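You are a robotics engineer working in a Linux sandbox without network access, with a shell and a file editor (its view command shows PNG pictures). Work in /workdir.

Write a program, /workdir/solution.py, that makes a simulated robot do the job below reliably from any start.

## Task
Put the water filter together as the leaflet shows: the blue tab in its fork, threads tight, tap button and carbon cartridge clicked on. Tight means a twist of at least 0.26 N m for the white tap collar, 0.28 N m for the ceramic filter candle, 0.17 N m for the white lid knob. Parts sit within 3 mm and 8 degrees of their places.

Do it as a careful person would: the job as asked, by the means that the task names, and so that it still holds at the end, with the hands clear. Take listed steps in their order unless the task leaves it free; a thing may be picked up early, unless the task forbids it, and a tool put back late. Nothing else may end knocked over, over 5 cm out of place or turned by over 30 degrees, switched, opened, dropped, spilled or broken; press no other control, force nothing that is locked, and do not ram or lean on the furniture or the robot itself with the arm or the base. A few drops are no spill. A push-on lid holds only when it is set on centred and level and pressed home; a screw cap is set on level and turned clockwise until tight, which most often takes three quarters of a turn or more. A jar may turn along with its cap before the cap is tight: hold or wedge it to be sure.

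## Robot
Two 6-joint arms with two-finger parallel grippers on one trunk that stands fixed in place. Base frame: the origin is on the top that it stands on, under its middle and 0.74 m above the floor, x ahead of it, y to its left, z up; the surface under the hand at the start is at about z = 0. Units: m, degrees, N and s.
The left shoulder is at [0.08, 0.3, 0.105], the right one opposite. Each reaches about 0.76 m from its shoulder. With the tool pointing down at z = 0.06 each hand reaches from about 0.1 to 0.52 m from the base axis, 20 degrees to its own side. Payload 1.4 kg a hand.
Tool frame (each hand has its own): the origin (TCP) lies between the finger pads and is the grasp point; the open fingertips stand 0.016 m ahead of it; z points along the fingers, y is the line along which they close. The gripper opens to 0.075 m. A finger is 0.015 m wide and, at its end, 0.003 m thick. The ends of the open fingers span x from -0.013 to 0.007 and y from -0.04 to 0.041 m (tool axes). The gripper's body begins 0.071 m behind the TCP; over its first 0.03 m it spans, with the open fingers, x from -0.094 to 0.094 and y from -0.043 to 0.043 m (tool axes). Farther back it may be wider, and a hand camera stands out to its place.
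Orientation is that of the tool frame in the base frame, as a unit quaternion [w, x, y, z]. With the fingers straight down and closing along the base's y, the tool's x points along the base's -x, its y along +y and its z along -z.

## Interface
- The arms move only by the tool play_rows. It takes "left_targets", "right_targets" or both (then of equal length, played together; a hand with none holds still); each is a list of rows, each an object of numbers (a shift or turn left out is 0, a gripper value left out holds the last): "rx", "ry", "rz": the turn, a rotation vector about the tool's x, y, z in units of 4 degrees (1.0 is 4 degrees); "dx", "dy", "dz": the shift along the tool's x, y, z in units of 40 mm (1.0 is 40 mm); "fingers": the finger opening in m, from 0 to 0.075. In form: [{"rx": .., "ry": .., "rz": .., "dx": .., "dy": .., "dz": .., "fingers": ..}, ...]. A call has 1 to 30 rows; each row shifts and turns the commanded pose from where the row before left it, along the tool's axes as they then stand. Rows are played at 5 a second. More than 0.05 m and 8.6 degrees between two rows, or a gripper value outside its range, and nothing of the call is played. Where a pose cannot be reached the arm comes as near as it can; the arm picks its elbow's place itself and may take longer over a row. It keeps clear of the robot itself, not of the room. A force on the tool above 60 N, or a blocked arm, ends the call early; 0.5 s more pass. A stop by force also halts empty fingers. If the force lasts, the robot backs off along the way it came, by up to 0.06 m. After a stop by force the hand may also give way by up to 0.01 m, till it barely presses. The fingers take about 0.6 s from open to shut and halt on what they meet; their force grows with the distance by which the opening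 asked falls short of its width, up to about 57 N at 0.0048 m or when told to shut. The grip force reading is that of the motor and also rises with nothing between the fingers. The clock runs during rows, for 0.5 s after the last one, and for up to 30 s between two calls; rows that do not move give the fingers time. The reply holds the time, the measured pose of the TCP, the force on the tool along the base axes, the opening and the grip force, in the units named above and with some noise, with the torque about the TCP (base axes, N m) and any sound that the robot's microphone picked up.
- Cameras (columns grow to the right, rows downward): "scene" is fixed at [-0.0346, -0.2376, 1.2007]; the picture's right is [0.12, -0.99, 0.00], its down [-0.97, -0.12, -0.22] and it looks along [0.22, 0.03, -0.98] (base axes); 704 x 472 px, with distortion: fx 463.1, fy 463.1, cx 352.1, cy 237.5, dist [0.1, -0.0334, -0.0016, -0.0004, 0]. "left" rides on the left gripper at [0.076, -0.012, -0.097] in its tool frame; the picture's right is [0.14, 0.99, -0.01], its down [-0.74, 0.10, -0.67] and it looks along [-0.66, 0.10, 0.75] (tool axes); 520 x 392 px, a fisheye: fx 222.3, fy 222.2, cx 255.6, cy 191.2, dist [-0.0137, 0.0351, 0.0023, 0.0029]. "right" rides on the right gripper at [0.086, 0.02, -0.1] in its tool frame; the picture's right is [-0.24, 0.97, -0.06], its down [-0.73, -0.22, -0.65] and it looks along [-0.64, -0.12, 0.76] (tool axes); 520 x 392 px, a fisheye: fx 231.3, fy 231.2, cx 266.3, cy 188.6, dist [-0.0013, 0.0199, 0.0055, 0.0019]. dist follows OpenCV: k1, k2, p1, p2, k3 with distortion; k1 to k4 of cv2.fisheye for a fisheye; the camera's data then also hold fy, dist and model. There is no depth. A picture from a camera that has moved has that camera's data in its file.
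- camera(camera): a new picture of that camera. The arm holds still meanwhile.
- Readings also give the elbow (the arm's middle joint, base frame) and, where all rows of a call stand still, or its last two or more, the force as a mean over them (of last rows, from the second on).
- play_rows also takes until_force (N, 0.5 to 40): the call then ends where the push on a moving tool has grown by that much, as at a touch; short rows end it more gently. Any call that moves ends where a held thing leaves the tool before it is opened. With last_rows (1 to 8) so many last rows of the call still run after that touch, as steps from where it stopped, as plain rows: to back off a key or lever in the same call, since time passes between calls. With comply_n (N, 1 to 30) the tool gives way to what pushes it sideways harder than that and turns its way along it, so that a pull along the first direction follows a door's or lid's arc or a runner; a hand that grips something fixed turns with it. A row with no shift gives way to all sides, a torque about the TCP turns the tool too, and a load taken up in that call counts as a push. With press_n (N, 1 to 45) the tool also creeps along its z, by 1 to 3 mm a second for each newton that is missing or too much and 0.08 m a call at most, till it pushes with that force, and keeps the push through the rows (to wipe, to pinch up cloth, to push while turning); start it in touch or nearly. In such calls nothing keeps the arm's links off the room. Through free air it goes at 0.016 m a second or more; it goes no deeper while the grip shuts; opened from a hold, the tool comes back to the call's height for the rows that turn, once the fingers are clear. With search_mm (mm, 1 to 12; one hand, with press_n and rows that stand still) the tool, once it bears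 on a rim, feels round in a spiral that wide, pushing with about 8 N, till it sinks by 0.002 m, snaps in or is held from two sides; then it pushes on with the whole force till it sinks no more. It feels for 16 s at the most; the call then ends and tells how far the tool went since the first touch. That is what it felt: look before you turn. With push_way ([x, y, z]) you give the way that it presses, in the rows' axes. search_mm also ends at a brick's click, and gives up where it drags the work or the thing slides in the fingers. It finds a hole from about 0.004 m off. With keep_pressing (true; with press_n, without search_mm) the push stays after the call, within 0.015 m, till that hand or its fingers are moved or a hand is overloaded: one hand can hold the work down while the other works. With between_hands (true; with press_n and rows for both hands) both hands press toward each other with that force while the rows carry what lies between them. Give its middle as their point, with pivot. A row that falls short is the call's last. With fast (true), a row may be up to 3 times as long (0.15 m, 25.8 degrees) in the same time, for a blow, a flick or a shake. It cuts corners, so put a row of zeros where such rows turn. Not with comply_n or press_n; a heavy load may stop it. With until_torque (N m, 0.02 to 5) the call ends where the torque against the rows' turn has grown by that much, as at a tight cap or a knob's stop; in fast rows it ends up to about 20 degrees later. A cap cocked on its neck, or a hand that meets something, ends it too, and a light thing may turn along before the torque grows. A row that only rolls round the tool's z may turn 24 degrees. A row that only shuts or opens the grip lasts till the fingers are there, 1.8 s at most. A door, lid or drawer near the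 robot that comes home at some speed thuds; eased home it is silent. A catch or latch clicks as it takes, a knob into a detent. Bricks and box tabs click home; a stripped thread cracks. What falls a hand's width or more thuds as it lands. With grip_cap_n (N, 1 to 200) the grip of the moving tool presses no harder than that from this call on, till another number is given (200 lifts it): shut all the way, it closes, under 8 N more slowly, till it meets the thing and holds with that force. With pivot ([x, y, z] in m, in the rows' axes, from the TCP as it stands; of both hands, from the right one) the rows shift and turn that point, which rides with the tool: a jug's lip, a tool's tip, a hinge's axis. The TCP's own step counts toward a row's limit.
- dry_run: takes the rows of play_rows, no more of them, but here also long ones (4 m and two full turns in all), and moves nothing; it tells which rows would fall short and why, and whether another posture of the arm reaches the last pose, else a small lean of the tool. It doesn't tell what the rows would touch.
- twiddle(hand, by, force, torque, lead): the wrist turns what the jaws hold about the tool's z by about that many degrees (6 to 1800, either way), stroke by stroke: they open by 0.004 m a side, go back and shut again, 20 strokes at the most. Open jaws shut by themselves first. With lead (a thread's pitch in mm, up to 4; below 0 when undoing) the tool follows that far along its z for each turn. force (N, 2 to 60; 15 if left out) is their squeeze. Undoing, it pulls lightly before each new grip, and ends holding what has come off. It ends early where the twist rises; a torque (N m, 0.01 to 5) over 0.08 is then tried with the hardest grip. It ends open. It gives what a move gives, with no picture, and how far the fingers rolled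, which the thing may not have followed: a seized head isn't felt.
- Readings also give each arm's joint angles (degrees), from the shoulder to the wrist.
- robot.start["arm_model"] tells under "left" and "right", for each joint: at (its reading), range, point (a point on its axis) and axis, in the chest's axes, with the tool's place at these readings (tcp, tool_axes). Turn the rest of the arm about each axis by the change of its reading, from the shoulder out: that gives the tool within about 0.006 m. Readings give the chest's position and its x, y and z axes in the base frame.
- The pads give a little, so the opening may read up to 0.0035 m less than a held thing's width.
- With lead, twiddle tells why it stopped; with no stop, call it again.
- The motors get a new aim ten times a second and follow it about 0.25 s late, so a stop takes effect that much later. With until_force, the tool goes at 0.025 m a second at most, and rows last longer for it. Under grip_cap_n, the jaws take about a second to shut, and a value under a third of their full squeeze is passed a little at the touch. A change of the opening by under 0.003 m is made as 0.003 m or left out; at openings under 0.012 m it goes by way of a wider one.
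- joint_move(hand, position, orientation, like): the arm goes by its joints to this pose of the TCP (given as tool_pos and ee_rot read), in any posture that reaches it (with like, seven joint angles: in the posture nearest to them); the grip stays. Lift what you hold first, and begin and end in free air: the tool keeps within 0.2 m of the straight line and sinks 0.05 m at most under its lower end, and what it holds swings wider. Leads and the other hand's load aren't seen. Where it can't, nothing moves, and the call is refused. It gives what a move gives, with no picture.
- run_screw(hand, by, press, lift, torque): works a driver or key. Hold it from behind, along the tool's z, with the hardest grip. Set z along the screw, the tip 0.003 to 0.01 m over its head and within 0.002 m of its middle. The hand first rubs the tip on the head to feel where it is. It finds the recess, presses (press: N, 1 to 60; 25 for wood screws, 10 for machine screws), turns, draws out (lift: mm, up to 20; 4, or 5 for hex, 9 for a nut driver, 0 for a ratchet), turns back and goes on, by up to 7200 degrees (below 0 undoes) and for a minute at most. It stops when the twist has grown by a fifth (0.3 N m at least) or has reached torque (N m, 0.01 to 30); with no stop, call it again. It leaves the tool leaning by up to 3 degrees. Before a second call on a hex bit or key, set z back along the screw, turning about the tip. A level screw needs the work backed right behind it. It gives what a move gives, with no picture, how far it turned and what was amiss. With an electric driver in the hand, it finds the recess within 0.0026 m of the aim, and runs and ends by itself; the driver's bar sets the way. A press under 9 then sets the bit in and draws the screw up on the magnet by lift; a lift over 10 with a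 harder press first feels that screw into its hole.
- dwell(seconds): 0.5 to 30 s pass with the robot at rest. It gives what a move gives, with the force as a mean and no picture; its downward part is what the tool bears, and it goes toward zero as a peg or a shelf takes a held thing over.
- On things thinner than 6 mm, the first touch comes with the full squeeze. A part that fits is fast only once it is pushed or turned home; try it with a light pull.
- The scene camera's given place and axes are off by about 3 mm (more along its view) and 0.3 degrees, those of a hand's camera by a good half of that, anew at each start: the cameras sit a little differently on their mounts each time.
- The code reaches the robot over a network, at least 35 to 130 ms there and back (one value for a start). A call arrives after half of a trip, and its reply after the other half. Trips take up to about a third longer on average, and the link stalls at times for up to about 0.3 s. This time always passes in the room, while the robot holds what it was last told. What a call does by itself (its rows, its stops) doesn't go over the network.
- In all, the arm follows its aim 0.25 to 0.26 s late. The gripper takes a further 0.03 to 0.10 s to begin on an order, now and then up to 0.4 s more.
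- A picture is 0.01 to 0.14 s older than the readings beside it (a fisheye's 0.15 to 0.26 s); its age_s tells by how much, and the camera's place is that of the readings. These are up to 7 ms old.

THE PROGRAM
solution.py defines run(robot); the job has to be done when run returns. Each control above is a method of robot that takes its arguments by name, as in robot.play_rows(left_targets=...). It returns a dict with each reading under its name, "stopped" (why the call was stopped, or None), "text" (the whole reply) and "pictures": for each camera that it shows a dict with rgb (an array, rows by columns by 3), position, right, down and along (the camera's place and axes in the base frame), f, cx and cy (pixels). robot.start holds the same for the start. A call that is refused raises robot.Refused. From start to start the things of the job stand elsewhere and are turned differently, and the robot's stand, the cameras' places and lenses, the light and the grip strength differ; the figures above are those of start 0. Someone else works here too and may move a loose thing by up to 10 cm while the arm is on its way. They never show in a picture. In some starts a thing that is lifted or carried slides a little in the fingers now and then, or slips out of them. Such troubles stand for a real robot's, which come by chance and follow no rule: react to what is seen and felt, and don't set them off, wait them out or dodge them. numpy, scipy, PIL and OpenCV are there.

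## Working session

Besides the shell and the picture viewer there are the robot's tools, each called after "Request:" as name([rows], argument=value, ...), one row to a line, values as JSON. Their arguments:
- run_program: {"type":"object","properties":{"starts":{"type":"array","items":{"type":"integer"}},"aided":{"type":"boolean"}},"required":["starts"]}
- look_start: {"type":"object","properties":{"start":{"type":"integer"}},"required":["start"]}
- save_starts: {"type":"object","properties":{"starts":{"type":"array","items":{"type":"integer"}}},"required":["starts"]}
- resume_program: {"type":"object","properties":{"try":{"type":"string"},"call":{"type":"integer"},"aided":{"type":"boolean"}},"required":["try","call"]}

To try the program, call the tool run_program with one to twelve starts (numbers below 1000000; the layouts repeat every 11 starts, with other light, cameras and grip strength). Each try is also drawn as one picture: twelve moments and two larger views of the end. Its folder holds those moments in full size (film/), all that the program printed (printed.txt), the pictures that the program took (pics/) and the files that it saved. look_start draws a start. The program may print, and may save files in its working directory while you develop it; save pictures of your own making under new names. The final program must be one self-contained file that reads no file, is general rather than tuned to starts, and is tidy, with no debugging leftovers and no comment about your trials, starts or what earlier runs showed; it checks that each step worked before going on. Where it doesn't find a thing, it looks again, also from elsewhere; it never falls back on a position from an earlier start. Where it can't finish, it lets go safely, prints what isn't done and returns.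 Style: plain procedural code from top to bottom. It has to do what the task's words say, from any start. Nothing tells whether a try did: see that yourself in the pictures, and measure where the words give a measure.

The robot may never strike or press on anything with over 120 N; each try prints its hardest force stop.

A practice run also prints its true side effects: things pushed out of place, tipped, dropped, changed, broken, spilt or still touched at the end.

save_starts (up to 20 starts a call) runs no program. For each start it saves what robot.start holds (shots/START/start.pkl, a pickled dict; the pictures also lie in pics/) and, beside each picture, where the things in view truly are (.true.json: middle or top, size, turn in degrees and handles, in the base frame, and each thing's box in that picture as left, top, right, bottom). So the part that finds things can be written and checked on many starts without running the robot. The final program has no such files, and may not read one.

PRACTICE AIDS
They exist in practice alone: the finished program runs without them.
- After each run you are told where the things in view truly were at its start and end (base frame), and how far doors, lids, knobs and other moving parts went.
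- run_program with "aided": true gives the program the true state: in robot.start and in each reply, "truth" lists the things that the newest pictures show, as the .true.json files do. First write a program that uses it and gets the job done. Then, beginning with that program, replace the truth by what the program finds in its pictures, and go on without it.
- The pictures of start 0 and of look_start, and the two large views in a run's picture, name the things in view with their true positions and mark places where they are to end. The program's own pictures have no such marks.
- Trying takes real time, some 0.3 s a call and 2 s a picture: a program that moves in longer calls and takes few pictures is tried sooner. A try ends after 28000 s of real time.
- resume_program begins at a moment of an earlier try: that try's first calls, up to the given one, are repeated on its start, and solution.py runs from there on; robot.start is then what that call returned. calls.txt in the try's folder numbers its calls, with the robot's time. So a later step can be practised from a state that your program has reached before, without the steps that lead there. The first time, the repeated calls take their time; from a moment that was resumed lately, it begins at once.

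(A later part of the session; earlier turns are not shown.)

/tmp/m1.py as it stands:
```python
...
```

```bash
cd /workdir && cat src/e_arm.py src/f_motion.py src/g_look.py
```

```text
# ---------------------------------------------------------------- the arms and their errors
# The readings come from the motors, so the hands truly stand off them. A Kalman filter learns that
# from every fit of a thing. Its state, cell.errors, holds a block for each arm and some for the things.

DOWN = np.diag([-1.0, 1.0, -1.0, 1.0])
WRIST = shift(-44, 0, -166.3)
LOW = np.array([-148.0, -88, 28, -88, 2, -118])  # the elbow is kept short of stretched
HIGH = np.array([173.0, 118, 175, 88, 178, 118])
PLAY_DOUBT = [0.6, 0.6, 0.6, 0.2, 0.2, 0.2]
ARM_DOUBT = ([1, 1.5, 1.5, 2.5, 2, 2]  # joint zeros
             + [0.5, 0.5, 0.7]  # sag of the three pitch joints
             + [12, 12, 8, 0.7, 1.5, 0.3]  # the arm's foot
             + [1.5, 1.5, 1.5, 0.4, 0.4, 0.4]  # the tool on the wrist
             + PLAY_DOUBT)  # play, anew in each picture
# x, y and turn of the loose thing in view and of the filter's base; how a thing's size and lean seem in one picture
THING, BASE, LOOKS = (slice(2 * len(ARM_DOUBT) + k, 2 * len(ARM_DOUBT) + k + 3) for k in (0, 3, 6))
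TABLE, SIZE = LOOKS.stop, LOOKS.stop + 1  # the table's height, and all things' size in percent


def links(arm, joints):
    """The poses of the upper arm, the forearm, the wrist and the tool."""
    q = np.moveaxis(joints, -1, 0)
    upper = arm.foot @ spin("z", -arm.side * q[0]) @ shift(20, 0, 105) @ spin("y", q[1])
    fore = upper @ shift(z=264) @ spin("y", q[2] - 90)
    wrist = fore @ shift(245, 0, 60) @ spin("y", q[3] - 90)
    hand = wrist @ shift(z=-74) @ spin("x", arm.side * (q[4] - 90)) @ spin("z", arm.side * q[5])
    return upper, fore, wrist, hand @ DOWN @ inv(WRIST)


def joints_of(arm, tool):
    """The joint angles that give this tool pose, or each of a stack; a stretched elbow where it is too far."""
    wrist = inv(arm.foot) @ tool @ WRIST @ DOWN
    heading = bearing(wrist[..., :3, 3])
    wrist = spin("z", -heading) @ wrist
    swing = np.degrees(np.arcsin(np.clip(-wrist[..., 1, 2], -1, 1)))
    pitch = np.arctan2(wrist[..., 0, 2], wrist[..., 2, 2])
    roll = bearing((spin("x", -swing) @ spin("y", -np.degrees(pitch)) @ wrist)[..., :3, 0])
    out, up = wrist[..., 0, 3] - 20 + 74 * np.sin(pitch), wrist[..., 2, 3] - 105 + 74 * np.cos(pitch)
    fore = np.hypot(245, 60)
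    cosine = (out ** 2 + up ** 2 - 264 ** 2 - fore ** 2) / (2 * 264 * fore)
    bend = np.arccos(np.clip(cosine, -1, 1))
    shoulder = np.degrees(np.arctan2(out, up) - np.arctan2(fore * np.sin(bend), 264 + fore * np.cos(bend)))
    elbow = np.degrees(bend + np.arctan2(60, 245))
    return np.stack([-arm.side * heading, shoulder, elbow, np.degrees(pitch) + 180 - shoulder - elbow,
                     90 + arm.side * swing, arm.side * roll], -1)


def joint_margin(joints):
    return np.minimum(joints - LOW, HIGH - joints).min(-1)


def joint_errors(errors, joints):
    sag = np.zeros(joints.shape)
    sag[..., 1:4] = errors[6:9] * np.sin(np.radians(np.cumsum(joints[..., 1:4], -1)))
    return errors[:6] + sag


def true_tool(arm, joints=None, errors=None):
    """Where the tool truly is at these joint readings (the present ones if none are given)."""
    joints = arm.joints if joints is None else joints
    errors = (cell.errors if errors is None else errors)[arm.block]
    tool = links(arm, joints + joint_errors(errors, joints))[3]
    return arm.foot @ nudge(errors[9:15]) @ inv(arm.foot) @ tool @ nudge(errors[15:21] + errors[21:27])


def joints_for(arm, tool):
    """The joint readings at which the tool truly has this pose."""
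    errors = cell.errors[arm.block]
    joints = joints_of(arm, arm.foot @ inv(arm.foot @ nudge(errors[9:15])) @ tool
                       @ inv(nudge(errors[15:21] + errors[21:27])))
    return joints - joint_errors(errors, joints - joint_errors(errors, joints))


def forget(part, doubts):
    """Starts this part of the filter's state anew, at zero."""
    cell.errors[part] = cell.doubt[part, :] = cell.doubt[:, part] = 0
    cell.doubt[part, part] = np.diag(np.square(doubts))


def loosen(part, doubts):
    cell.doubt[part, part] += np.diag(np.square(doubts))


def note(reply):
    """Takes over the readings of a reply."""
    cell.reply = reply
    cell.heard += str(reply.get("heard", ""))
    for arm in cell.arms:
        arm.read = shift(*np.array(reply[arm.name + "_tool_pos"]) * 1000)
        arm.read[:3, :3] = Rotation.from_quat(np.roll(reply[arm.name + "_ee_rot"], -1)).as_matrix()
        arm.joints = joints_of(arm, arm.read)
        arm.opening = reply[arm.name + "_opening"] * 1000
        arm.force = np.array(reply.get(arm.name + "_mean force", reply[arm.name + "_contact_force"]))
        arm.torque = np.array(reply[arm.name + "_wrist_torque"])


def set_up(robot):
    """The arms, their cameras' true places on the hands, and the filter."""
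    count = len(ARM_DOUBT)
    cell.robot, cell.heard, cell.count, cell.built, cell.covered = robot, "", 0, SHAPES["base"], 0
    cell.things, cell.mistaken, cell.fitted = [], [], []
    cell.toppled = set()  # the kinds of which a part may not rest as it did; the scene camera cannot make those out
    cell.base = cell.watched = cell.size = cell.loose = None  # loose: a part that rests on the filter, not yet checked
    cell.first_view, cell.last_seen, cell.rng = None, np.zeros(3), np.random.default_rng(0)
    cell.arms = [SimpleNamespace(name=name, side=side, foot=shift(60, 300 * side), load=None, calibrated=False,
                                 strain=0.0, shunned=[], block=slice(i * count, (i + 1) * count))
                 for i, (name, side) in enumerate((("left", 1), ("right", -1)))]
    cell.errors = np.zeros(SIZE + 1)
    cell.doubt = np.diag(np.square(ARM_DOUBT * 2 + [0] * 9 + [5, 2.0]))
    note(robot.start)
    for arm in cell.arms:
        view = prepare(robot.start["pictures"][arm.name])
        fingers = match(view, finger_edges(arm.opening), arm.read, np.eye(6, 3) * 1.5)
        arm.bracket = inv(arm.read) @ view.pose
        arm.mount = inv(fingers.pose) @ view.pose if fingers.score > 0.5 else arm.bracket
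        slopes = slopes_of(lambda errors: true_tool(arm, errors=errors)[:3, 3], cell.errors)
        gain = cell.doubt @ slopes.T @ inv(slopes @ cell.doubt @ slopes.T + 4.0 ** 2 * np.eye(3))
        cell.doubt -= gain @ slopes @ cell.doubt


# ---------------------------------------------------------------- keeping clear and moving

ROW_UNITS = {"dx": 40, "dy": 40, "dz": 40, "rx": 4, "ry": 4, "rz": 4}
ROOM = 22.0  # more clearance than this counts no further
ALOFT = np.array([0.0, 10, 50, 70, 90, 0])  # joint angles with the hand high above everything
UPPER_ARM, FOREARM = [box((-35, 35), (-40, 40), (-30, 300), 0)], [box((-35, 275), (-40, 40), (-30, 100), 0)]
ELBOW_ROOM = [box((-50, 50), (-56, 56), (-40, 310), 0)]  # what a hand leaves free round the other upper arm
WRIST_LINK = [box((-40, 35), (-35, 35), (-110, 0), 0), box((35, 100), (-29, 29), (-103, -45), 0)]
ARM_BALLS = [np.array([(0, 0, z, 38) for z in (150, 190, 230, 264)]),
             np.array([(x, 0, min(x, 60), 36) for x in (45, 90, 130, 170, 210, 245)]),
             np.array([(0, 0, -40, 36), (40, 0, -74, 35), (72, 0, -74, 37)])]
STAND = [post(0, 0, 54, 50, -10), dict(box((-24, 24), (-24, 24), (0, 700)), clear=True)] + [
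    dict(body, guarded=True) for y in (300, -300)
    for body in (post(64, y, 61, 112, -10), post(60, y, 46, 160), box((22, 102), (y - 106, y + 106), (-10, 57)))]


def arm_shape(arm, joints=None):
    joints = arm.joints if joints is None else joints
    parts = [placed(shape, pose) for shape, pose in zip((UPPER_ARM, FOREARM, WRIST_LINK), links(arm, joints))]
    camera = box(*(arm.mount[:3, 3, None] + ((-65, 25), (-18, 18), (-25, 12))), 0)
    load = placed(arm.load.shape, arm.load.hold) if arm.load else []
    return sum(parts, placed(gripper_shape(arm.opening) + [camera] + load, true_tool(arm, joints)))


def other(arm):
    return cell.arms[arm.side > 0]


def standing():
    return [thing for thing in cell.things if not any(thing is arm.load for arm in cell.arms)]


def lose(thing):
    """Strikes off a part that has fallen, or is not as it seemed. Gives its kind."""
    for arm in cell.arms:
        arm.load = None if arm.load is thing else arm.load
    cell.things = [it for it in cell.things if it is not thing]
    cell.toppled |= {thing.kind} & set(LEANS)
    return thing.kind


def obstacles(without=None):
    """Everything on the table as one shape."""
    return sum((placed(thing.shape, thing.pose) for thing in standing() if thing is not without), STAND + cell.clutter)


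def clearance(arm, joints, opening, around, carried=None):
    """For each set of joint angles, how near the arm and the points it carries come to the shape around."""
    tools = true_tool(arm, joints)
    groups = [(tools, gripper_balls(opening, arm.mount[:3, 3])), *zip(links(arm, joints), ARM_BALLS)]
    if carried is not None:
        groups.append((tools, np.c_[carried, np.zeros(len(carried))]))
    points = np.concatenate([apply(poses, balls[:, :3]) for poses, balls in groups], 1)
    radii = np.concatenate([balls[:, 3] for _, balls in groups])
    over_table = points[..., 2] - cell.errors[TABLE] + 10 * (radii == 0)
    return np.minimum((np.minimum(distances(around, points), over_table) - radii).min(1), ROOM)


def skin(shape):
    """Points that outline a shape for keeping it clear of others."""
    spacing = max(8.0, shape[0]["high"][0] / 5)
    points = np.concatenate([outline(shape, eye, spacing / 1e4)[0] for eye in circle(1e4, 1e3, 8)[:4]])
    return points[np.unique(np.round(points / spacing * 1.2), axis=0, return_index=True)[1]]


def row(offset=(0.0,), fingers=None):
    """The row for this shift and turn; with fingers, also for that opening."""
    values = {key: float(value / unit) for key, unit, value in zip(ROW_UNITS, ROW_UNITS.values(), offset)}
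    return values if fingers is None else dict(values, fingers=float(np.clip(fingers, 0, 75)) / 1000)


def play(arm, rows, **options):
    """Plays the rows. Tells whether a force or torque ended them early."""
    arm.strain = 0.0
    for first in range(0, len(rows), 30):
        try:
            note(cell.robot.play_rows(**{arm.name + "_targets": rows[first:first + 30]}, **options))
        except cell.robot.Refused as refusal:
            raise Trouble(f"a move was refused ({refusal})")
        cell.last_seen = true_tool(arm)[:3, 3] * (1, 1, 0.5) if arm.load else cell.last_seen
        if arm.load and "left the tool" in str(cell.reply["stopped"]):
            raise Lost(f"the {lose(arm.load)} slipped out of the fingers")
        if cell.reply["stopped"] or "out of reach" in cell.reply["text"]:
            break
    return bool(rows and cell.reply["stopped"])


def rows_through(arm, joints, brisk=False, pace=1.0):
    """Rows from the tool's reading through the poses of these joint readings; brisk ones skip some."""
    if joint_margin(joints).min() < -1:
        raise Trouble(f"the {arm.name} arm does not reach there")

    def length(a, b):
        step = offset_of(inv(a) @ b)
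        return max(norm(step[:3]) / 47, norm(step[3:]) / 8.3) / pace

    poses, here, rows = links(arm, joints)[3], links(arm, arm.joints + arm.strain)[3], []
    for i, pose in enumerate(poses):
        if brisk and i + 1 < len(poses) and length(here, poses[i + 1]) < 1:
            continue
        step, count = offset_of(inv(here) @ pose), int(length(here, pose)) + 1
        for k in range(count):
            rows.append(row(offset_of(inv(nudge(step * k / count)) @ nudge(step * (k + 1) / count))))
        here = pose
    return rows


def line(start, goal, stride):
    """Poses on the straight way to goal, at most stride apart."""
    step = offset_of(inv(start) @ goal)
    count = int(max(norm(step[:3]) / stride, norm(step[3:]) / min(stride / 2, 6))) + 1
    return np.array([start @ nudge(step * k / count) for k in range(1, count + 1)])


def move(arm, goal, stride=15.0, rest=1, **options):
    """Moves the tool straight to goal, then rests for so many rows."""
    rows = rows_through(arm, joints_for(arm, line(true_tool(arm), goal, stride)))
    return play(arm, rows + [row()] * rest, **options)


def settle(arm, goal, within=0.5):
    """Moves to goal and corrects what the soft joints fell short by."""
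    for count in range(3):
        error = offset_of(inv(true_tool(arm)) @ goal)
        if norm(error[:3]) < within and norm(error[3:]) < 1:
            return
        if count and norm(error[:3]) > 11 or move(arm, goal):
            raise Trouble(f"the {arm.name} arm is held up")


def leaning(arm, tool):
    """The joint readings for this tool pose, with the hand leaning outward as far as the wrist's range demands."""
    frame = shift(*tool[:3, 3]) @ spin("z", bearing((tool - arm.foot)[:3, 3]))
    joints = joints_for(arm, frame @ spin("y", -np.arange(30.0)) @ inv(frame) @ tool)
    return joints[(joints[:, 3] < HIGH[3]).argmax()]


def rise(arm, height):
    """Straight up by this height, or as far as the arm gets. A hand that has pressed needs a second go."""
    goal = shift(z=height) @ true_tool(arm)
    for _ in range(2):
        joints = np.array([leaning(arm, tool) for tool in line(true_tool(arm), goal, 15.0)])
        joints = joints[np.cumprod(joint_margin(joints) > -0.5) > 0]
        if len(joints) and goal[2, 3] - true_tool(arm)[2, 3] > min(5, height / 2):
            play(arm, rows_through(arm, joints))


def hop(arm, goal):
    """Goes to a near goal from above. All joints come in the same way each time, so their friction and play repeat."""
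    up, over, down = joints_for(arm, np.array([shift(z=9) @ true_tool(arm), shift(z=9) @ goal, goal]))
    swung = np.r_[np.clip([up, over + (0.8, 0, 0, 0, 2, 1.5), over], LOW, HIGH), [down]]
    play(arm, rows_through(arm, swung[[0, 1, 1, 2, 3, 3]]))


def easing(arm):
    """Rows that end a push."""
    return rows_through(arm, np.array([arm.joints] * 3)) if np.any(arm.strain) else []


def set_fingers(arm, opening, rows=4, **options):
    play(arm, easing(arm) + [row(fingers=opening)] * rows, **options)


def way_to(arm, goal, opening, nearer=0):
    """Joint readings along a free way to the goal's. Branches grow upward from both ends till two can be joined.
    The way comes in two halves; the second is for fingers with this opening. Failing that, it may pass nearer to things."""
    around = obstacles() + arm_shape(other(arm))
    carried = apply(arm.load.hold, skin(arm.load.shape) - 12 * UP * (arm.load.kind in WIDE)) if arm.load else None
    ends = np.array([arm.joints, goal])
    openings, end_points = (arm.opening, opening), true_tool(arm, ends)[:, :3, 3]
    end_gaps = np.concatenate([clearance(arm, ends[[k]], openings[k], around, carried) for k in (0, 1)])
    bars = [(posture, min(14, 0.8 * np.abs(ends - posture).max(1).min())) for posture, _, cost in arm.shunned if cost == np.inf]

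    def leg(a, b, stride=4 - nearer / 7):
        return np.linspace(a, b, int(np.abs(b - a) @ (1, 1, 0.7, 0.5, 0.4, 0.3) / stride) + 2)[1:]

    def spare(a, b):
        joints = leg(a, b)
        tools = true_tool(arm, joints)
        over_foot = norm((tools @ WRIST - arm.foot)[:, :2, 3]).min() < 110  # where the arm cannot follow
        if over_foot or any(np.abs(joints - posture).max(1).min() < within for posture, within in bars):
            return -1
        away = norm(tools[:, None, :3, 3] - end_points)
        wanted = np.clip(end_gaps - 2 + 0.15 * away - nearer, np.minimum(end_gaps - 2, 1), ROOM - 2 - nearer / 2).min(1)
        half = away.argmin(1)
        return min((clearance(arm, joints[half == k], openings[k], around, carried) - wanted[half == k]).min() for k in set(half))

    rng, trees, tried = cell.rng, [[[end]] for end in ends], set()
    for count in range(12):
        for tree in trees if count else ():
            for length in rng.uniform(0.1, min(0.3 + 0.4 * count, 1.6), 6):
                stem = tree[rng.integers(len(tree)) * (count > 3)]
                step = length * rng.normal((0, -22, -8, 0, 0, 0), (8, 14, 18, 18, 8, 20))
                step += (count in (4, 7, 10)) * (ALOFT - stem[-1]) * (0, 0.6, 0.4, 0.4, 0.4, 0)
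                point = np.clip(stem[-1] + step, LOW + 3, HIGH - 3)
                tree += [stem + [point]] if spare(stem[-1], point) > 0 else []
        joined = {(i, j): a + b[::-1] for i, a in enumerate(trees[0]) for j, b in enumerate(trees[1]) if (i, j) not in tried}
        detours = {pair: norm(np.diff(corners, axis=0)).sum() * rng.uniform(1, 1 + 0.3 * count * (count > 3)) for pair, corners in joined.items()}
        for i, j in sorted(joined, key=detours.get)[:14]:
            tried.add((i, j))
            if spare(trees[0][i][-1], trees[1][j][-1]) > 0:
                way = np.concatenate([leg(a, b, 1) for a, b in zip(joined[i, j], joined[i, j][1:])] + [[goal]])
                return np.split(way, [max(norm(true_tool(arm, way)[:, None, :3, 3] - end_points).argmin(1).argmax(), 1)])
    if nearer > 15:
        raise Trouble(f"no free way for the {arm.name} arm")
    return way_to(arm, goal, opening, nearer + 6)


def travel(arm, goal, opening=None):
    """Takes the tool through free air to the goal pose; an empty hand takes on this opening half way."""
    joints = joints_for(arm, goal)
    if joint_margin(joints) < 0:
        raise Trouble(f"the {arm.name} arm does not reach there")
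    for _ in range(5):
        halves = way_to(arm, joints, arm.opening if opening is None else opening)
        if not barred(arm, np.concatenate(halves)):
            break
    else:
        raise Trouble(f"the robot is in its {arm.name} arm's way")
    rows = rows_through(arm, np.concatenate(halves), brisk=True)
    if opening is not None:
        rows.insert(len(rows_through(arm, halves[0], brisk=True)) - 1, row(fingers=opening))
    if play(arm, rows + [row()] * 2) or norm(true_tool(arm)[:3, 3] - goal[:3, 3]) > 30:
        raise Trouble(f"the {arm.name} arm was stopped on its way")


def barred(arm, way):
    """Asks the robot whether its own body bars the way through these joint readings, and bears that in mind."""
    way = way[::-(len(way) // 30 + 1)][::-1]
    with suppress(cell.robot.Refused):
        answer = cell.robot.dry_run(**{arm.name + "_targets": rows_through(arm, way, pace=99)})["text"]
        if short := re.search(r"fall short: row (\d+)", answer):
            arm.shunned.append((way[int(short[1]) - 1], 7, np.inf))
            return True
    return False


def tool_at(point, heading, tilt):
    """The tool pose at a point, with level jaws; the fingers lean from straight down toward the heading."""
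    return shift(*point) @ spin("z", heading) @ spin("y", -tilt) @ DOWN


def parked(arm, heading=55):
    """The tool's pose with the arm high and so far to its own side."""
    return arm.foot @ spin("z", heading * arm.side) @ tool_at((290, 0, 260), 0, 40)


def park(arm, heading=55):
    if norm((true_tool(arm) - parked(arm, heading))[:3, 3]) > 30:
        travel(arm, parked(arm, heading))


# ---------------------------------------------------------------- looking with a hand's camera

LEAST, GOOD = 0.3, 0.5  # the agreement of a thing's edges at which it counts as seen, and as well seen


def take_up(view):
    """Places a hand's view where the filter now expects it, and makes it the one that the filter learns from."""
    forget(slice(view.arm.block.stop - 6, view.arm.block.stop), PLAY_DOUBT)
    view.pose = true_tool(view.arm, view.joints) @ view.arm.mount
    return view


def snap(arm):
    """A view from the hand's camera."""
    view = prepare(cell.robot.camera(camera=arm.name)["pictures"][arm.name])
    view.arm, view.joints = arm, joints_of(arm, view.pose @ inv(arm.bracket))
    return take_up(view)


def screen_for(view, thing):
    """What may hide the thing from the view: the hands, their loads and the other things."""
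    arm, tool = view.arm, view.pose @ inv(view.arm.mount)
    screen = placed(gripper_shape(arm.opening), tool) + arm_shape(other(arm))
    if arm.load and arm.load is not thing:
        screen += placed(arm.load.shape, tool @ arm.load.hold)
    return sum((placed(it.shape, it.pose) for it in standing() if it is not thing and norm((it.pose - tool)[:3, 3]) < 400), screen)


def watch(thing, doubt):
    """Makes a loose thing the one in view, its place known only to within doubt."""
    cell.watched = thing
    forget(THING, [doubt, doubt, doubt * (1.0 if lies(thing.pose) else 0.6)])


def corrected(thing, change):
    """The thing's pose after this change of the filter's state."""
    x, y, turn = change[BASE] if thing is cell.base else change[THING] * (thing is cell.watched)
    place = thing.pose[:3, 3]
    return (shift(*place + (x, y, change[TABLE])) @ spin("z", turn) @ shift(*-place) @ thing.pose
            @ grow(1 + change[SIZE] / 100))


def coloured(view, kind, pose, screen):
    """Whether the seal shows red at this pose, or a washer black; their edges alone are easily mistaken."""
    if kind not in ("seal", "washer"):
        return True
    points = apply(pose, circle(12.8, 4.6, 24))
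    seen = ~hidden(screen, points, view.pose[:3, 3])
    red, green, blue = sample(view.rgb, to_pixels(view, apply(inv(view.pose), points))[None])[0].T
    return (seen & (red > 1.4 * np.maximum(green, blue) if kind == "seal" else green < 0.4)).sum() > 0.7 * seen.sum()


def best_fit(view, thing, pose, spreads):
    """Fits the thing with wider and wider spreads, till one fits well. Gives the fit and its spread's number."""
    screen, best, most = screen_for(view, thing) + placed(thing.cover, pose), (None, None), 0.0
    for number, spread in enumerate(spreads):
        found = fit(view, thing.face, pose, spread, screen)
        merit = found.score - 0.007 * found.values @ found.values - 0.07 * number
        if found.score > LEAST + 0.05 * number and merit > max(most, LEAST - 0.1):
            best, most = ((found, number), merit) if coloured(view, thing.kind, found.pose, screen) else (best, most)
        if most > GOOD - 0.04:
            break
    return best


def locate(view, thing):
    """Fits a thing that rests on the table, and lets the filter learn from it. Gives the fit, or None."""
    forget(LOOKS, np.array([20, 30, 30]) / thing.face[0]["high"][0])
    arm, before = view.arm, cell.errors.copy()

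    def seen(camera, where):
        return grow(1 / size_of(where)) @ inv(camera) @ where

    def expected(errors):
        size, *leans = errors[LOOKS]
        where = corrected(thing, errors - before) @ nudge([0, 0, 0, *leans, 0]) @ grow(1 + size / 100)
        return seen(true_tool(arm, view.joints, errors) @ arm.mount, where)

    back, place = inv(expected(before)), BASE if thing is cell.base else THING
    slopes = slopes_of(lambda errors: offset_of(back @ expected(errors)), before)
    slacks = [np.array([1, 1, 0.5]) * slack for slack in ((0, 4, 14) if thing is cell.base else (0, 14))]
    spreads = [np.linalg.cholesky(slopes @ cell.doubt @ slopes.T + slopes[:, place] * slack ** 2 @ slopes[:, place].T)
               for slack in slacks]
    found, number = best_fit(view, thing, thing.pose, spreads)
    if not found:
        return None
    loosen(place, slacks[number])
    gain = cell.doubt @ slopes.T @ inv(spreads[number].T)
    measured = offset_of(back @ seen(view.pose, found.pose))
    for _ in range(3):
        missing = measured - offset_of(back @ expected(cell.errors))
        cell.errors = cell.errors + gain @ np.linalg.solve(spreads[number], missing)
    cell.doubt = cell.doubt - gain @ (np.eye(6) - found.doubt) @ gain.T
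    view.pose = true_tool(arm, view.joints) @ arm.mount
    change = cell.errors - before
    growth = grow(1 + change[SIZE] / 100)
    cell.size *= growth[0, 0]
    for it in cell.things:
        it.pose, it.hold, it.grasped = corrected(it, change), it.hold @ growth, it.grasped @ growth
    return found


def see_base(arm):
    """Takes a picture and finds the filter in it. Gives the view."""
    view = snap(arm)
    if not locate(view, cell.base):
        raise Lost("the filter's base is not where it was seen")
    return view


def check_hold(view):
    """Fits the hand's load and notes how it sits in the fingers; it may have slid since it was grasped."""
    arm, thing = view.arm, view.arm.load
    tool = view.pose @ inv(arm.mount)
    axes, grip = thing.grasped[:3, :3].T / size_of(thing.grasped), apply(inv(thing.grasped), (0, 0, 6))
    ray = grip - apply(inv(thing.grasped), arm.mount[:3, 3])
    seeming = np.r_[ray * 0.25 / thing.face[0]["high"][0], 0, 0, 0]
    spreads = []
    for slide in (1.2, 4.2):
        turns = axes * (1.0, 2.1 * slide, 1.0)
        spreads.append(np.c_[np.block([[axes * (slide, 0.6, slide), np.cross(grip, np.radians(turns.T)).T],
                                       [np.zeros((3, 3)), turns]]), seeming])
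    spec = PARTS[thing.kind]
    squash = np.diag([1, np.clip(arm.opening / (spec.width * cell.size - 0.5), 0.5, 1) ** spec.flat, 1, 1])  # rubber gives
    found, number = best_fit(view, thing, tool @ squash @ thing.grasped, spreads)
    if found:
        thing.hold = thing.grasped @ nudge(spreads[number][:, :6] @ found.values[:6])
        thing.grasped = thing.hold if number else thing.grasped
    return found


def new_thing(kind, pose):
    """shape: all its bodies; face: those that it is recognised by; cover: those that only hide the face;
    hold: its pose in the tool's axes while held."""
    cell.count += 1
    return SimpleNamespace(number=cell.count, kind=kind, shape=SHAPES[kind], face=SHAPES[kind], cover=[], pose=pose,
                           hold=np.eye(4), grasped=np.eye(4), stopovers=0, fast=False)


def calibrate(arm):
    """Looks at the base from several sides, so that the filter knows the arm's errors there."""
    park(other(arm))
    for swing, tilt, back, side in ((0, 35, 50, 0), (30, 20, 70, 50), (-35, 45, 40, -50), (0, 50, 130, 0), (0, 25, 20, 0)):
        middle = cell.base.pose[:3, 3]
        heading = bearing(middle - arm.foot[:3, 3]) + swing * arm.side
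        back += max(norm(middle - arm.foot[:3, 3]) - 520, 0)
        point = apply(shift(*middle) @ spin("z", heading), (-back, side * arm.side, 185))
        goals = np.array([tool_at(point, heading, tilt + more) for more in (0, 10, 20, 30)])
        good = merits(arm, goals, (0,), arm.opening, obstacles()) > 12
        if good.any():
            travel(arm, goals[good][0])
            see_base(arm)
    arm.calibrated = True
```

```bash
cd /workdir && cat src/h_scene.py; cat /tmp/m1.py; cat /tmp/r1.py
```

```text
# ---------------------------------------------------------------- finding the things on the table

# Colours against the table's: brightness, red against blue, green, and roughness; and how far each may be off.
PLAIN = np.array([(-0.05, -0.01, 0.0, 0), (0.3, 0.08, 0.04, 9)])
WHITE = np.array([(0.2, 0.03, 0.0, 0), (0.22, 0.07, 0.04, 9)])
GREY = np.array([(-0.4, -0.05, 0.0, 0), (0.35, 0.09, 0.04, 9)])
STEEL = np.array([(-0.3, -0.12, 0.0, 0.22), (0.5, 0.2, 0.05, 0.13)])
MOTTLED = np.array([(-0.65, -0.04, 0.0, 0.42), (0.8, 0.14, 0.05, 0.13)])
BLACK = np.array([(-1.25, -0.12, 0.0, 0), (0.3, 0.12, 0.05, 9)])
HOLE = np.array([(-1.6, -0.2, 0.0, 0), (0.55, 0.3, 0.12, 9)])
BLUE = np.array([(-0.47, -0.96, -0.06, 0), (0.35, 0.25, 0.12, 9)])
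MESH = np.array([(-0.7, -0.55, -0.04, 0), (0.6, 0.3, 0.1, 9)])
GLASS = np.array([(-0.15, -0.15, 0.01, 0), (0.25, 0.12, 0.05, 9)])
RED = np.array([(-0.6, 0.42, -0.14, 0), (0.3, 0.25, 0.08, 9)])
CLAY = np.array([(0.12, 0.27, 0.02, 0), (0.3, 0.11, 0.04, 9)])
# For each kind: how many there are, the least agreement of its edges and of its colours, its circles
# (radius, height) that show from above, and circles of colour. The kinds that are hardest to mistake come first.
MARKS = {
    "base": (1, 0.37, 0.5, [(84.1, 44.9), (32, 51.3), (83.8, 120.3)], [(82, 85, GLASS)]),
    "lid": (1, 0.4, 0.4, [(86.8, 10)], [(35, 18, BLUE), (72, 14, BLUE)]),
    "deck": (1, 0.35, 0.55, [(79.9, 18.4), (87, 10)], [(25, 18.4, WHITE), (65, 18.4, WHITE)]),
    "tank": (1, 0.42, 0.5, [(83.4, 116.4), (83.4, 0)], [(82, 58, GLASS)]),
    "sleeve": (3, 0.45, 0.5, [(22.9, 69), (20.2, 69)], [(21.5, 68, MESH), (21.5, 50, MESH)]),
    "washer": (3, 0.6, 0.55, [(16.8, 3), (5.9, 3)], [(11.5, 4.5, BLACK), (1, 2, GREY), (24, 0, PLAIN)]),
    "button": (1, 0.6, 0.55, [(13.4, 14.6)], [(2, 18, BLUE), (8, 17, BLUE), (28, 0, PLAIN)]),
    "candle": (3, 0.3, 0.5, [], [(4, 37, CLAY), (14, 28, CLAY), (58, 0, PLAIN)]),
    "collar": (1, 0.58, 0.55, [(15.8, 20.3), (5.2, 20.3)], [(11, 20.3, WHITE), (1, 20.3, HOLE)]),
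    "seal": (1, 0.5, 0.5, [(14.9, 3), (10.8, 3)], [(12.8, 4.6, RED), (22, 0, PLAIN), (2, 0, GREY)]),
    "knob": (1, 0.55, 0.6, [(17.3, 24.8)], [(2, 28.5, WHITE), (7, 28, WHITE), (12, 27, WHITE), (34, 0, PLAIN)]),
    "mineral": (1, 0.45, 0.55, [(27.3, 30.6), (12.4, 38)], [(20, 30.6, WHITE), (5, 39.3, WHITE)]),
    "carbon": (1, 0.28, 0.45, [(26.8, 28.4)], [(8, 29.6, MOTTLED), (20, 29.6, MOTTLED), (40, 20, PLAIN)]),
    "spindle": (1, 0.18, 0.5, [(9.3, 37)], [(0, 26, STEEL), (5, 38, STEEL), (0, 52, STEEL), (22, 30, PLAIN)]),
}


def silhouette(view, shape, margin=2):
    """The pixels that the shape covers."""
    mask = np.zeros_like(view.valid)
    for body in shape:
        points = apply(inv(view.pose) @ body["pose"], body["points"])
        points = np.linspace(points[:, None], points, 7).reshape(-1, 3) if "planes" in body else points
        points = points[points[:, 2] > 0.2 * norm(points)]
        if len(points) > 2 and distances([body], view.pose[:3, 3]) > 0:
            cv2.fillConvexPoly(mask, cv2.convexHull(to_pixels(view, points).clip(-999, 1999).astype(np.int32)), 1)
    return ndimage.binary_dilation(mask, iterations=margin)


def cover(view, shape):
    """Leaves out what the shape hides."""
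    view.valid[silhouette(view, [body for body in shape if not body["clear"]])] = 0
    view.field *= view.valid[..., None]


def map_pixels(view, height):
    """The pixel of each place of the table's map, at this height."""
    pixels = to_pixels(view, apply(inv(view.pose), COARSE_MAP + (height + cell.errors[TABLE]) * UP))
    return cv2.resize(np.float32(pixels), MAP.shape[1::-1])


def from_above(view, image, height=0):
    """The image laid on the table's map, as if all in it were at this height."""
    return sample(image, map_pixels(view, height))


def overview(view):
    """Readies a view for searching: leaves out the robot and takes the colours against the table's."""
    cover(view, arm_shape(cell.arms[0]) + arm_shape(cell.arms[1]) + STAND)
    view.unhidden = view.valid.copy()
    worktop = (from_above(view, view.valid) > 0) & (np.abs(MAP[..., :2] - (320, 0)) < (300, 650)).all(-1)
    columns, rows = map_pixels(view, 0)[worktop][::7].T.astype(int)
    v, u = (np.indices(view.valid.shape).T - (rows.mean(), columns.mean())).T.clip(-0.55 * view.f, 0.55 * view.f) / view.f
    terms, shades = np.stack([u * 0 + 1, u, v, u * u, u * v, v * v], -1), np.log(view.rgb + 0.02)
    factors = np.r_[[np.median(shades[rows, columns], 0)], np.zeros((5, 3))]
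    for within in (0.3, 0.2, 0.15, 0.1):
        plain = np.abs(shades[rows, columns] - terms[rows, columns] @ factors - within / 4).max(1) < within
        some = terms[rows[plain], columns[plain]]
        factors = np.linalg.solve(some.T @ some + np.diag([1e-6, 1, 1, 3, 3, 3]), some.T @ shades[rows[plain], columns[plain]])
    rgb = view.rgb / np.exp(terms @ factors)
    grey = rgb.mean(2) + 0.15
    bright = np.log(grey - 0.05) - 0.08
    rough = np.sqrt(np.abs(ndimage.gaussian_filter(bright ** 2, 2.5) - ndimage.gaussian_filter(bright, 2.5) ** 2))
    view.tone = np.float32(np.stack([bright, (rgb[..., 0] - rgb[..., 2]) / grey, (rgb[..., 1] - rgb.mean(2)) / grey, rough], -1))
    sharp = gradients(np.float32(rgb))[0] > 0.07 ** 2
    view.busy = sharp | (np.abs(ndimage.gaussian_filter(view.tone[..., :3], (1, 1, 0)) - (-0.3, -0.03, 0)) > (0.5, 0.15, 0.07)).any(-1)
    return view


def like(tones, valid, colour):
    """How well the tones agree with the colour, from 0 to 1."""
    return np.float32(np.where(valid, np.exp(-0.25 * (tones - colour[0]) ** 2 @ colour[1] ** -2), 0.4))


def ring_means(image, radius):
    """The image's mean on a circle round each place of the map; of an edge field, what runs along the circle."""
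    count = int(radius / PITCH) + 3
    offsets = PITCH * (np.arange(-count, count + 1)[:, None] * 1j + np.arange(-count, count + 1))
    ring = np.exp(-0.5 * ((np.abs(offsets) - radius) / 1.2) ** 2)
    if image.ndim == 2:
        return cv2.filter2D(image, -1, ring / ring.sum())
    kernel = ring / ring.sum() * np.exp(2j * np.angle(offsets))
    return cv2.filter2D(image[..., 0], -1, kernel.real) + cv2.filter2D(image[..., 1], -1, kernel.imag)


def likeness(view, kind, size):
    """For each place of the map, how much it looks like a thing of this kind."""
    rings, colours = MARKS[kind][3:]
    edges = [ring_means(edge_field(from_above(view, view.image, z), from_above(view, view.valid, z), view.noise), r * size)
             for r, z in rings]
    shades = [ring_means(from_above(view, like(view.tone, view.valid, colour), z), r * size) for r, z, colour in colours]
    return 1.5 * np.abs(np.prod(shades, 0)) ** (1 / len(shades)) + sum(edges) / max(len(edges), 1)


def colour_match(view, kind, pose):
    """How well the colours agree with a thing of this kind at the pose, or at each of a stack."""
    marks = [(circle(radius, height, 12), colour) for radius, height, colour in MARKS[kind][4]]
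    if kind == "candle":
        marks = [(np.array([(-10, y, z) for y in across for z in along]), colour) for across, along, colour
                 in (((-11, 0, 11), (20, 32, 44, 56, 68), CLAY), ((-7, 7), (7, 84), WHITE))]
    if kind == "deck":
        marks.append((circle(5, 12, 4) + (99, 0, 0), BLUE))
    spots = [(to_pixels(view, apply(inv(view.pose) @ pose, points)), colour) for points, colour in marks]
    shades = [like(sample(view.tone, at), sample(view.valid, at), colour).mean(-1) for at, colour in spots]
    return np.prod(shades, 0) ** (1 / len(shades))


def worth(view, places):
    """How well the view would show each of these places, if nothing hid it."""
    rays = view.pose[:3, 3] - places
    return np.float32(np.maximum(view.f * rays[..., 2] / norm(rays) ** 2 - 0.1, 0.01) ** 2)


def showing(view, shape, pose):
    """How well the view shows the shape at this pose."""
    share = sample(view.valid, to_pixels(view, apply(inv(view.pose) @ pose, shape[0]["points"]))[None]).mean()
    return worth(view, pose[:3, 3]) * share ** 4


def sliding(pose, doubt):
    """The spread of a fit that only slides a thing over the table."""
    return np.r_[pose[:2, :3].T, np.zeros((3, 2))] * doubt


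def fit_near(view, kind, place):
    """The best fit of a thing of this kind that rests near the place, in its usual way."""
    shape, poses = SHAPES[kind], resting(kind, place + cell.errors[TABLE] * UP, np.arange(0.0, 360.0, 5.0), 90 * (kind == "candle"))
    spread = np.eye(6)[:, (0, 1, 5)] * (3, 3, 3)
    if kind == "candle":
        poses = np.concatenate([shift(x, y) @ poses[:36] for x in range(-18, 19, 4) for y in range(-18, 19, 4)])
        pose = poses[colour_match(view, kind, poses).argmax()]
        poses, spread = (pose, turned_round(kind, pose) @ shift(z=5)), np.eye(6)[:, (1, 2, 3)] * (3, 4, 5)
    elif kind == "deck":
        poses = poses[[colour_match(view, kind, poses).argmax()]]
    elif kind == "base":
        poses = poses[np.argsort([agreement(view, visible_edges(view, shape[2:], pose, []), pose) for pose in poses])[-3:]]
    else:
        poses, spread = poses[:1], spread[:, :2]
    return max((fit(view, shape, pose, spread, []) for pose in poses), key=lambda found: found.score)


def appraise(views, kind, place):
    """Fits a thing of this kind near the place, in the views that show it best.
    Gives the agreement of its edges and of its colours over these views, and its pose."""
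    weights = np.sqrt([showing(view, SHAPES[kind], resting(kind, place, 0, 90 * (kind == "candle"))) + 1e-9 for view in views])
    some = [i for i in np.argsort(-weights)[:8] if weights[i] > 0.3 * weights.max()]
    pose = max((fit_near(views[i], kind, place) for i in some[:3]), key=lambda found: found.score).pose
    fits = [fit(views[i], SHAPES[kind], pose, sliding(pose, 2.2), []) for i in some]
    scores = [(found.score, colour_match(views[i], kind, found.pose)) for i, found in zip(some, fits)]
    return *np.average(scores, 0, weights[some]), np.median([found.pose for found in fits], 0)


def candidates(views, kind, most=7):
    """The appraisals of the places that look most like a thing of this kind."""
    weights = [worth(view, MAP) * cv2.blur(np.float32(from_above(view, view.valid, 12)), (15, 15)) ** 4 for view in views]
    alike = sum(weight * cv2.dilate(likeness(view, kind, cell.size), None, iterations=2 * (len(views) > 1))
                for view, weight in zip(views, weights)) / (sum(weights) + 1e-5)
    for place, radius in (footprint(it) for it in standing() if footprint(it)[1] < 60):
        alike[norm(MAP[..., :2] - place) < radius + 3] = -9
    alike[(distances(cell.clutter[1:], MAP - (30, 0, 0)) <= 0) | (distances(STAND, MAP) <= 0)] = -9
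    best, found = alike.max(), []
    while len(found) < most and alike.max() > best - 0.7:
        place = MAP[np.unravel_index(alike.argmax(), alike.shape)]
        alike[norm(MAP - place) < (50 if kind == "candle" else 1.3 * SHAPES[kind][0]["high"][0] + 12)] = -9
        found.append(appraise(views, kind, place))
    return found


def gauge_size(scene):
    """Takes the size of the parts against their shapes from the large round ones."""
    sizes = np.arange(0.82, 1.11, 0.02)
    weights = softmax([12 * sum(likeness(scene, kind, size).max() for kind in ("base", *WIDE)) for size in sizes])
    cell.size = sizes @ weights
    cell.doubt[SIZE, SIZE] += np.cov(100 * sizes, aweights=weights, bias=True)


def footprint(thing):
    return place_of(thing.kind, thing.pose)[:2], thing.shape[0]["high"][0] * size_of(thing.pose)


def table_top():
    """The space over what is table for certain, as a shape: all that lies between the arms' feet and the things."""
    discs = [footprint(thing) for thing in cell.things] + [(arm.foot[:2, 3], 50) for arm in cell.arms]
    return [hull(np.concatenate([circle(radius, z, 8) + (x, y, 0) for (x, y), radius in discs for z in (-200, 200)]), 0)]


def within_filter(kind, pose):
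    """Whether a thing of this kind at the pose would take the room of one that is fitted already."""
    radius, _, height = SHAPES[kind][0]["high"]
    inside = apply(pose, circle(0.7 * radius, height / 2, 12))
    return bool(cell.fitted) and (distances(placed(cell.built, cell.base.pose), inside) < -1).mean() > 0.5


def apart(kind, pose):
    """Whether a thing of this kind has room at the pose, beside, on or in the known ones."""
    place, radius = place_of(kind, pose), SHAPES[kind][0]["high"][0] * cell.size
    if within_filter(kind, pose):
        return False
    return all(norm(place[:2] - footprint(it)[0]) > (0.4 if {kind, it.kind} <= {"seal", "washer"} else 0.8) * (radius + footprint(it)[1])
               or radius < 60 < footprint(it)[1] and (it.kind == "tank" or place[2] > cell.errors[TABLE] + 6) for it in standing())


def missing(kind):
    return MARKS[kind][0] - cell.fitted.count(kind) - sum(it.kind == kind for it in cell.things)


def believed(kind, found):
    """The poses of those candidates that may be further things of this kind, the likeliest first."""
    for score, colour, pose in sorted(found, key=lambda each: -each[0] * each[1]):
        place = place_of(kind, pose)
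        new = all(norm(place[:2] - footprint(it)[0]) > 12 for it in cell.mistaken if it.kind == kind)
        if missing(kind) > 0 and score > MARKS[kind][1] and colour > MARKS[kind][2] and new and apart(kind, pose):
            yield pose


def register(views, thing):
    """Lets the filter learn from a large thing in the hands' views that show it, and places them all anew."""
    shows = [showing(view, thing.shape, thing.pose) for view in views]
    for i in np.argsort(shows)[::-1]:
        if shows[i] > 0.008:
            locate(take_up(views[i]), thing)
    for view in views:
        take_up(view)


def find_bare_base(scene, views):
    """Finds the base in each view by itself, since the views do not agree well yet, and takes the place that most bear out.
    Its round body then brings the views together, and they tell how it is turned."""
    shape = SHAPES["base"]
    found = [(score * colour, pose) for view in [scene] + views for score, colour, pose in candidates([view], "base", 1)
             if score > MARKS["base"][1] and colour > MARKS["base"][2] and showing(view, shape, pose) > 0.008]
    if not found:
        return
    pose = max(found, key=lambda one: one[0] * sum(merit for merit, each in found if norm((each - one[1])[:3, 3]) < 70))[1]
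    overhead = fit(scene, shape[:2], pose, sliding(pose, 25), [])
    cell.base = base = new_thing("base", overhead.pose if overhead.score > 0.4 else pose)
    cell.things.append(base)
    forget(BASE, [8, 8, 3] if overhead.score > 0.4 else [25, 25, 3])
    base.face = shape[:2]
    register(views, base)
    base.face, views = shape, [view for view in [scene] + views if showing(view, shape, base.pose) > 0.008]
    poses = [fit_near(view, "base", fit(view, shape[:2], base.pose, sliding(base.pose, 5), []).pose[:3, 3] * (1, 1, 0)).pose
             for view in views]
    pose = max(poses, default=pose, key=lambda each: sum(fit(view, shape, each, sliding(each, 5), []).score for view in views))
    base.pose = base.pose @ spin("z", bearing(pose[:3, 0]) - bearing(base.pose[:3, 0]))


def find_things(scene, views):
    """Adds the missing things that show in the scene view and the hands' views, and maps what else stands on the table."""
    doubt, first, cell.clutter = cell.doubt.copy(), not cell.size, []
    if first:
        gauge_size(scene)
    if missing("base"):
        find_bare_base(scene, views)
    for view in [scene] + views:
        cover(view, sum((placed(thing.shape, thing.pose) for thing in standing()), []))
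    for kind in list(MARKS)[1:]:
        for pose in believed(kind, candidates([scene] + views, kind)) if missing(kind) and kind not in cell.toppled else ():
            cell.things.append(thing := new_thing(kind, pose))
            if first and kind in WIDE:
                watch(thing, 8)
                register(views, thing)
            for view in [scene] + views:
                cover(view, placed(thing.shape, thing.pose))
        if kind in ("tank", "spindle"):  # the last of the large parts, and of all
            map_clutter([scene] + views)
    cell.doubt += 0.1 * doubt * first  # later looks from close by count for more than these


def morphed(area, operation, width):
    disc = cv2.getStructuringElement(cv2.MORPH_ELLIPSE, (int(width / PITCH) | 1,) * 2)
    return cv2.morphologyEx(np.uint8(area), operation, disc) > 0


def map_clutter(views):
    """Maps what is not bare table in most views that show it: low things, and large bright ones that stand tall."""
    known = sum((placed(thing.shape, thing.pose) for thing in standing()), [])
    seen, taken, bright = (np.zeros(MAP.shape[:2]) for _ in range(3))
    for view in views:
        shows = from_above(view, view.valid * ~silhouette(view, known, 5)) > 0
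        busy, weight = shows & (from_above(view, np.uint8(view.busy)) > 0), shows * np.sqrt(worth(view, MAP))
        bright += weight * morphed(busy & (from_above(view, view.tone)[..., 0] > -0.7), cv2.MORPH_CLOSE, 70)
        seen, taken = seen + weight, taken + weight * morphed(busy, cv2.MORPH_CLOSE, 24)
    low = morphed(morphed(taken > 0.7 * seen + 0.02, cv2.MORPH_OPEN, 14), cv2.MORPH_ERODE, 4)
    low &= distances(STAND, MAP) > 22
    tall = (bright > 0.6 * seen) & (MAP[..., 0] > 450)
    tall &= morphed(morphed(tall, cv2.MORPH_OPEN, 110), cv2.MORPH_DILATE, 50)
    cell.clutter, cell.bare = [heap(low, 45), heap(tall, 290, 0.2)], ~low & ~tall


def scene_view():
    picture = cell.robot.camera(camera="scene")["pictures"]["scene"]
    return overview(prepare(picture))


def changed(view):
    """The pixels in which a scene view differs from the first one."""
    ratio = np.log(view.rgb + 0.2) - np.log(cell.first_view.rgb + 0.2)
    return norm(ndimage.gaussian_filter(ratio - np.median(ratio, (0, 1)), (1, 1, 0))) > 0.12


def still_there(view, thing):
    """Whether the thing shows where it was, or cannot be seen there."""
    area = silhouette(view, placed(thing.shape, thing.pose))
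    if (view.valid[area] == 0).mean() > 0.3 or (changed(view) | cell.first_view.valid)[area & (view.valid > 0)].mean() < 0.1:
        return True
    found = fit(view, thing.shape, thing.pose, sliding(thing.pose, 4), [])
    edges, colours = MARKS[thing.kind][1:3]
    return found.score > 0.85 * edges and colour_match(view, thing.kind, found.pose) > 0.9 * colours


def tour():
    """Views of the whole table from the cameras of the empty hands: each arm swings in stretched, and out again bent."""
    postures = [(heading, 14, 62, 84, 64, 95) for heading in range(-95, 60, 29)]
    postures += [(heading, -14, 92, 84, 120, -85) for heading in range(50, -130, -35)]
    views = []
    for arm in [arm for arm in cell.arms if not arm.load]:
        for posture in postures:
            joints = np.array([posture, np.subtract(posture, (0, 12, 18, 0, 0, 0))])
            for goal in true_tool(arm, joints)[clearance(arm, joints, 0, obstacles()) == ROOM][:1]:
                travel(arm, goal, 0)
                views.append(overview(snap(arm)))
        park(arm, 105)
    return views


def survey():
    """Looks over the table with the arms swung aside, and drops the things that are gone.
    The hands' cameras then look for all that is missing. Gives the scene view."""
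    for arm in cell.arms:
        park(arm, 105)
    scene = scene_view()
    cell.first_view = cell.first_view or scene
    kept = [arm.load for arm in cell.arms] + [find_base(scene)] if cell.base else []
    cell.things = [it for it in cell.things if any(it is each for each in kept) or still_there(scene, it)]
    cell.base = None if missing("base") else cell.base
    if any(missing(kind) > (bool(cell.loose) and kind == cell.loose.kind) for kind in set(MARKS) - cell.toppled):
        find_things(scene, tour())
    cover(scene, sum((placed(thing.shape, thing.pose) for thing in standing()), []))
    loosen(BASE, [8, 8, 2])
    return scene


def find_base(view):
    """Finds the filter again if it has been moved, and leaves it out of the view. Gives it, unless it is still bare."""
    base = cell.base
    if cell.fitted or cell.loose:
        near, far = (fit(view, base.shape, base.pose, np.eye(6)[:, (0, 1, 5)] * spread, []) for spread in ((7, 7, 1), (45, 45, 8)))
        base.pose = far.pose if far.score > near.score + 0.08 else base.pose
        cover(view, placed(base.shape, base.pose))
        return base
import resource
import numpy,scipy.ndimage,cv2;rss('libs')
exec(open('/tmp/r1.py').read());rss('src')
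V=tour_views(36);rss('views')
print({k:(str(v.dtype),v.nbytes//1000) for k,v in vars(V[3]).items() if isinstance(v,np.ndarray) and v.size>100})
find_things(V[1],V[2:]);rss('found')
__name__='x';exec(open('/workdir/dev/plan2.py').read())
np.set_printoptions(precision=1,suppress=True,linewidth=200)
def load(p): vars(cell).update(pickle.load(open('/workdir/runs/'+p,'rb')))
```

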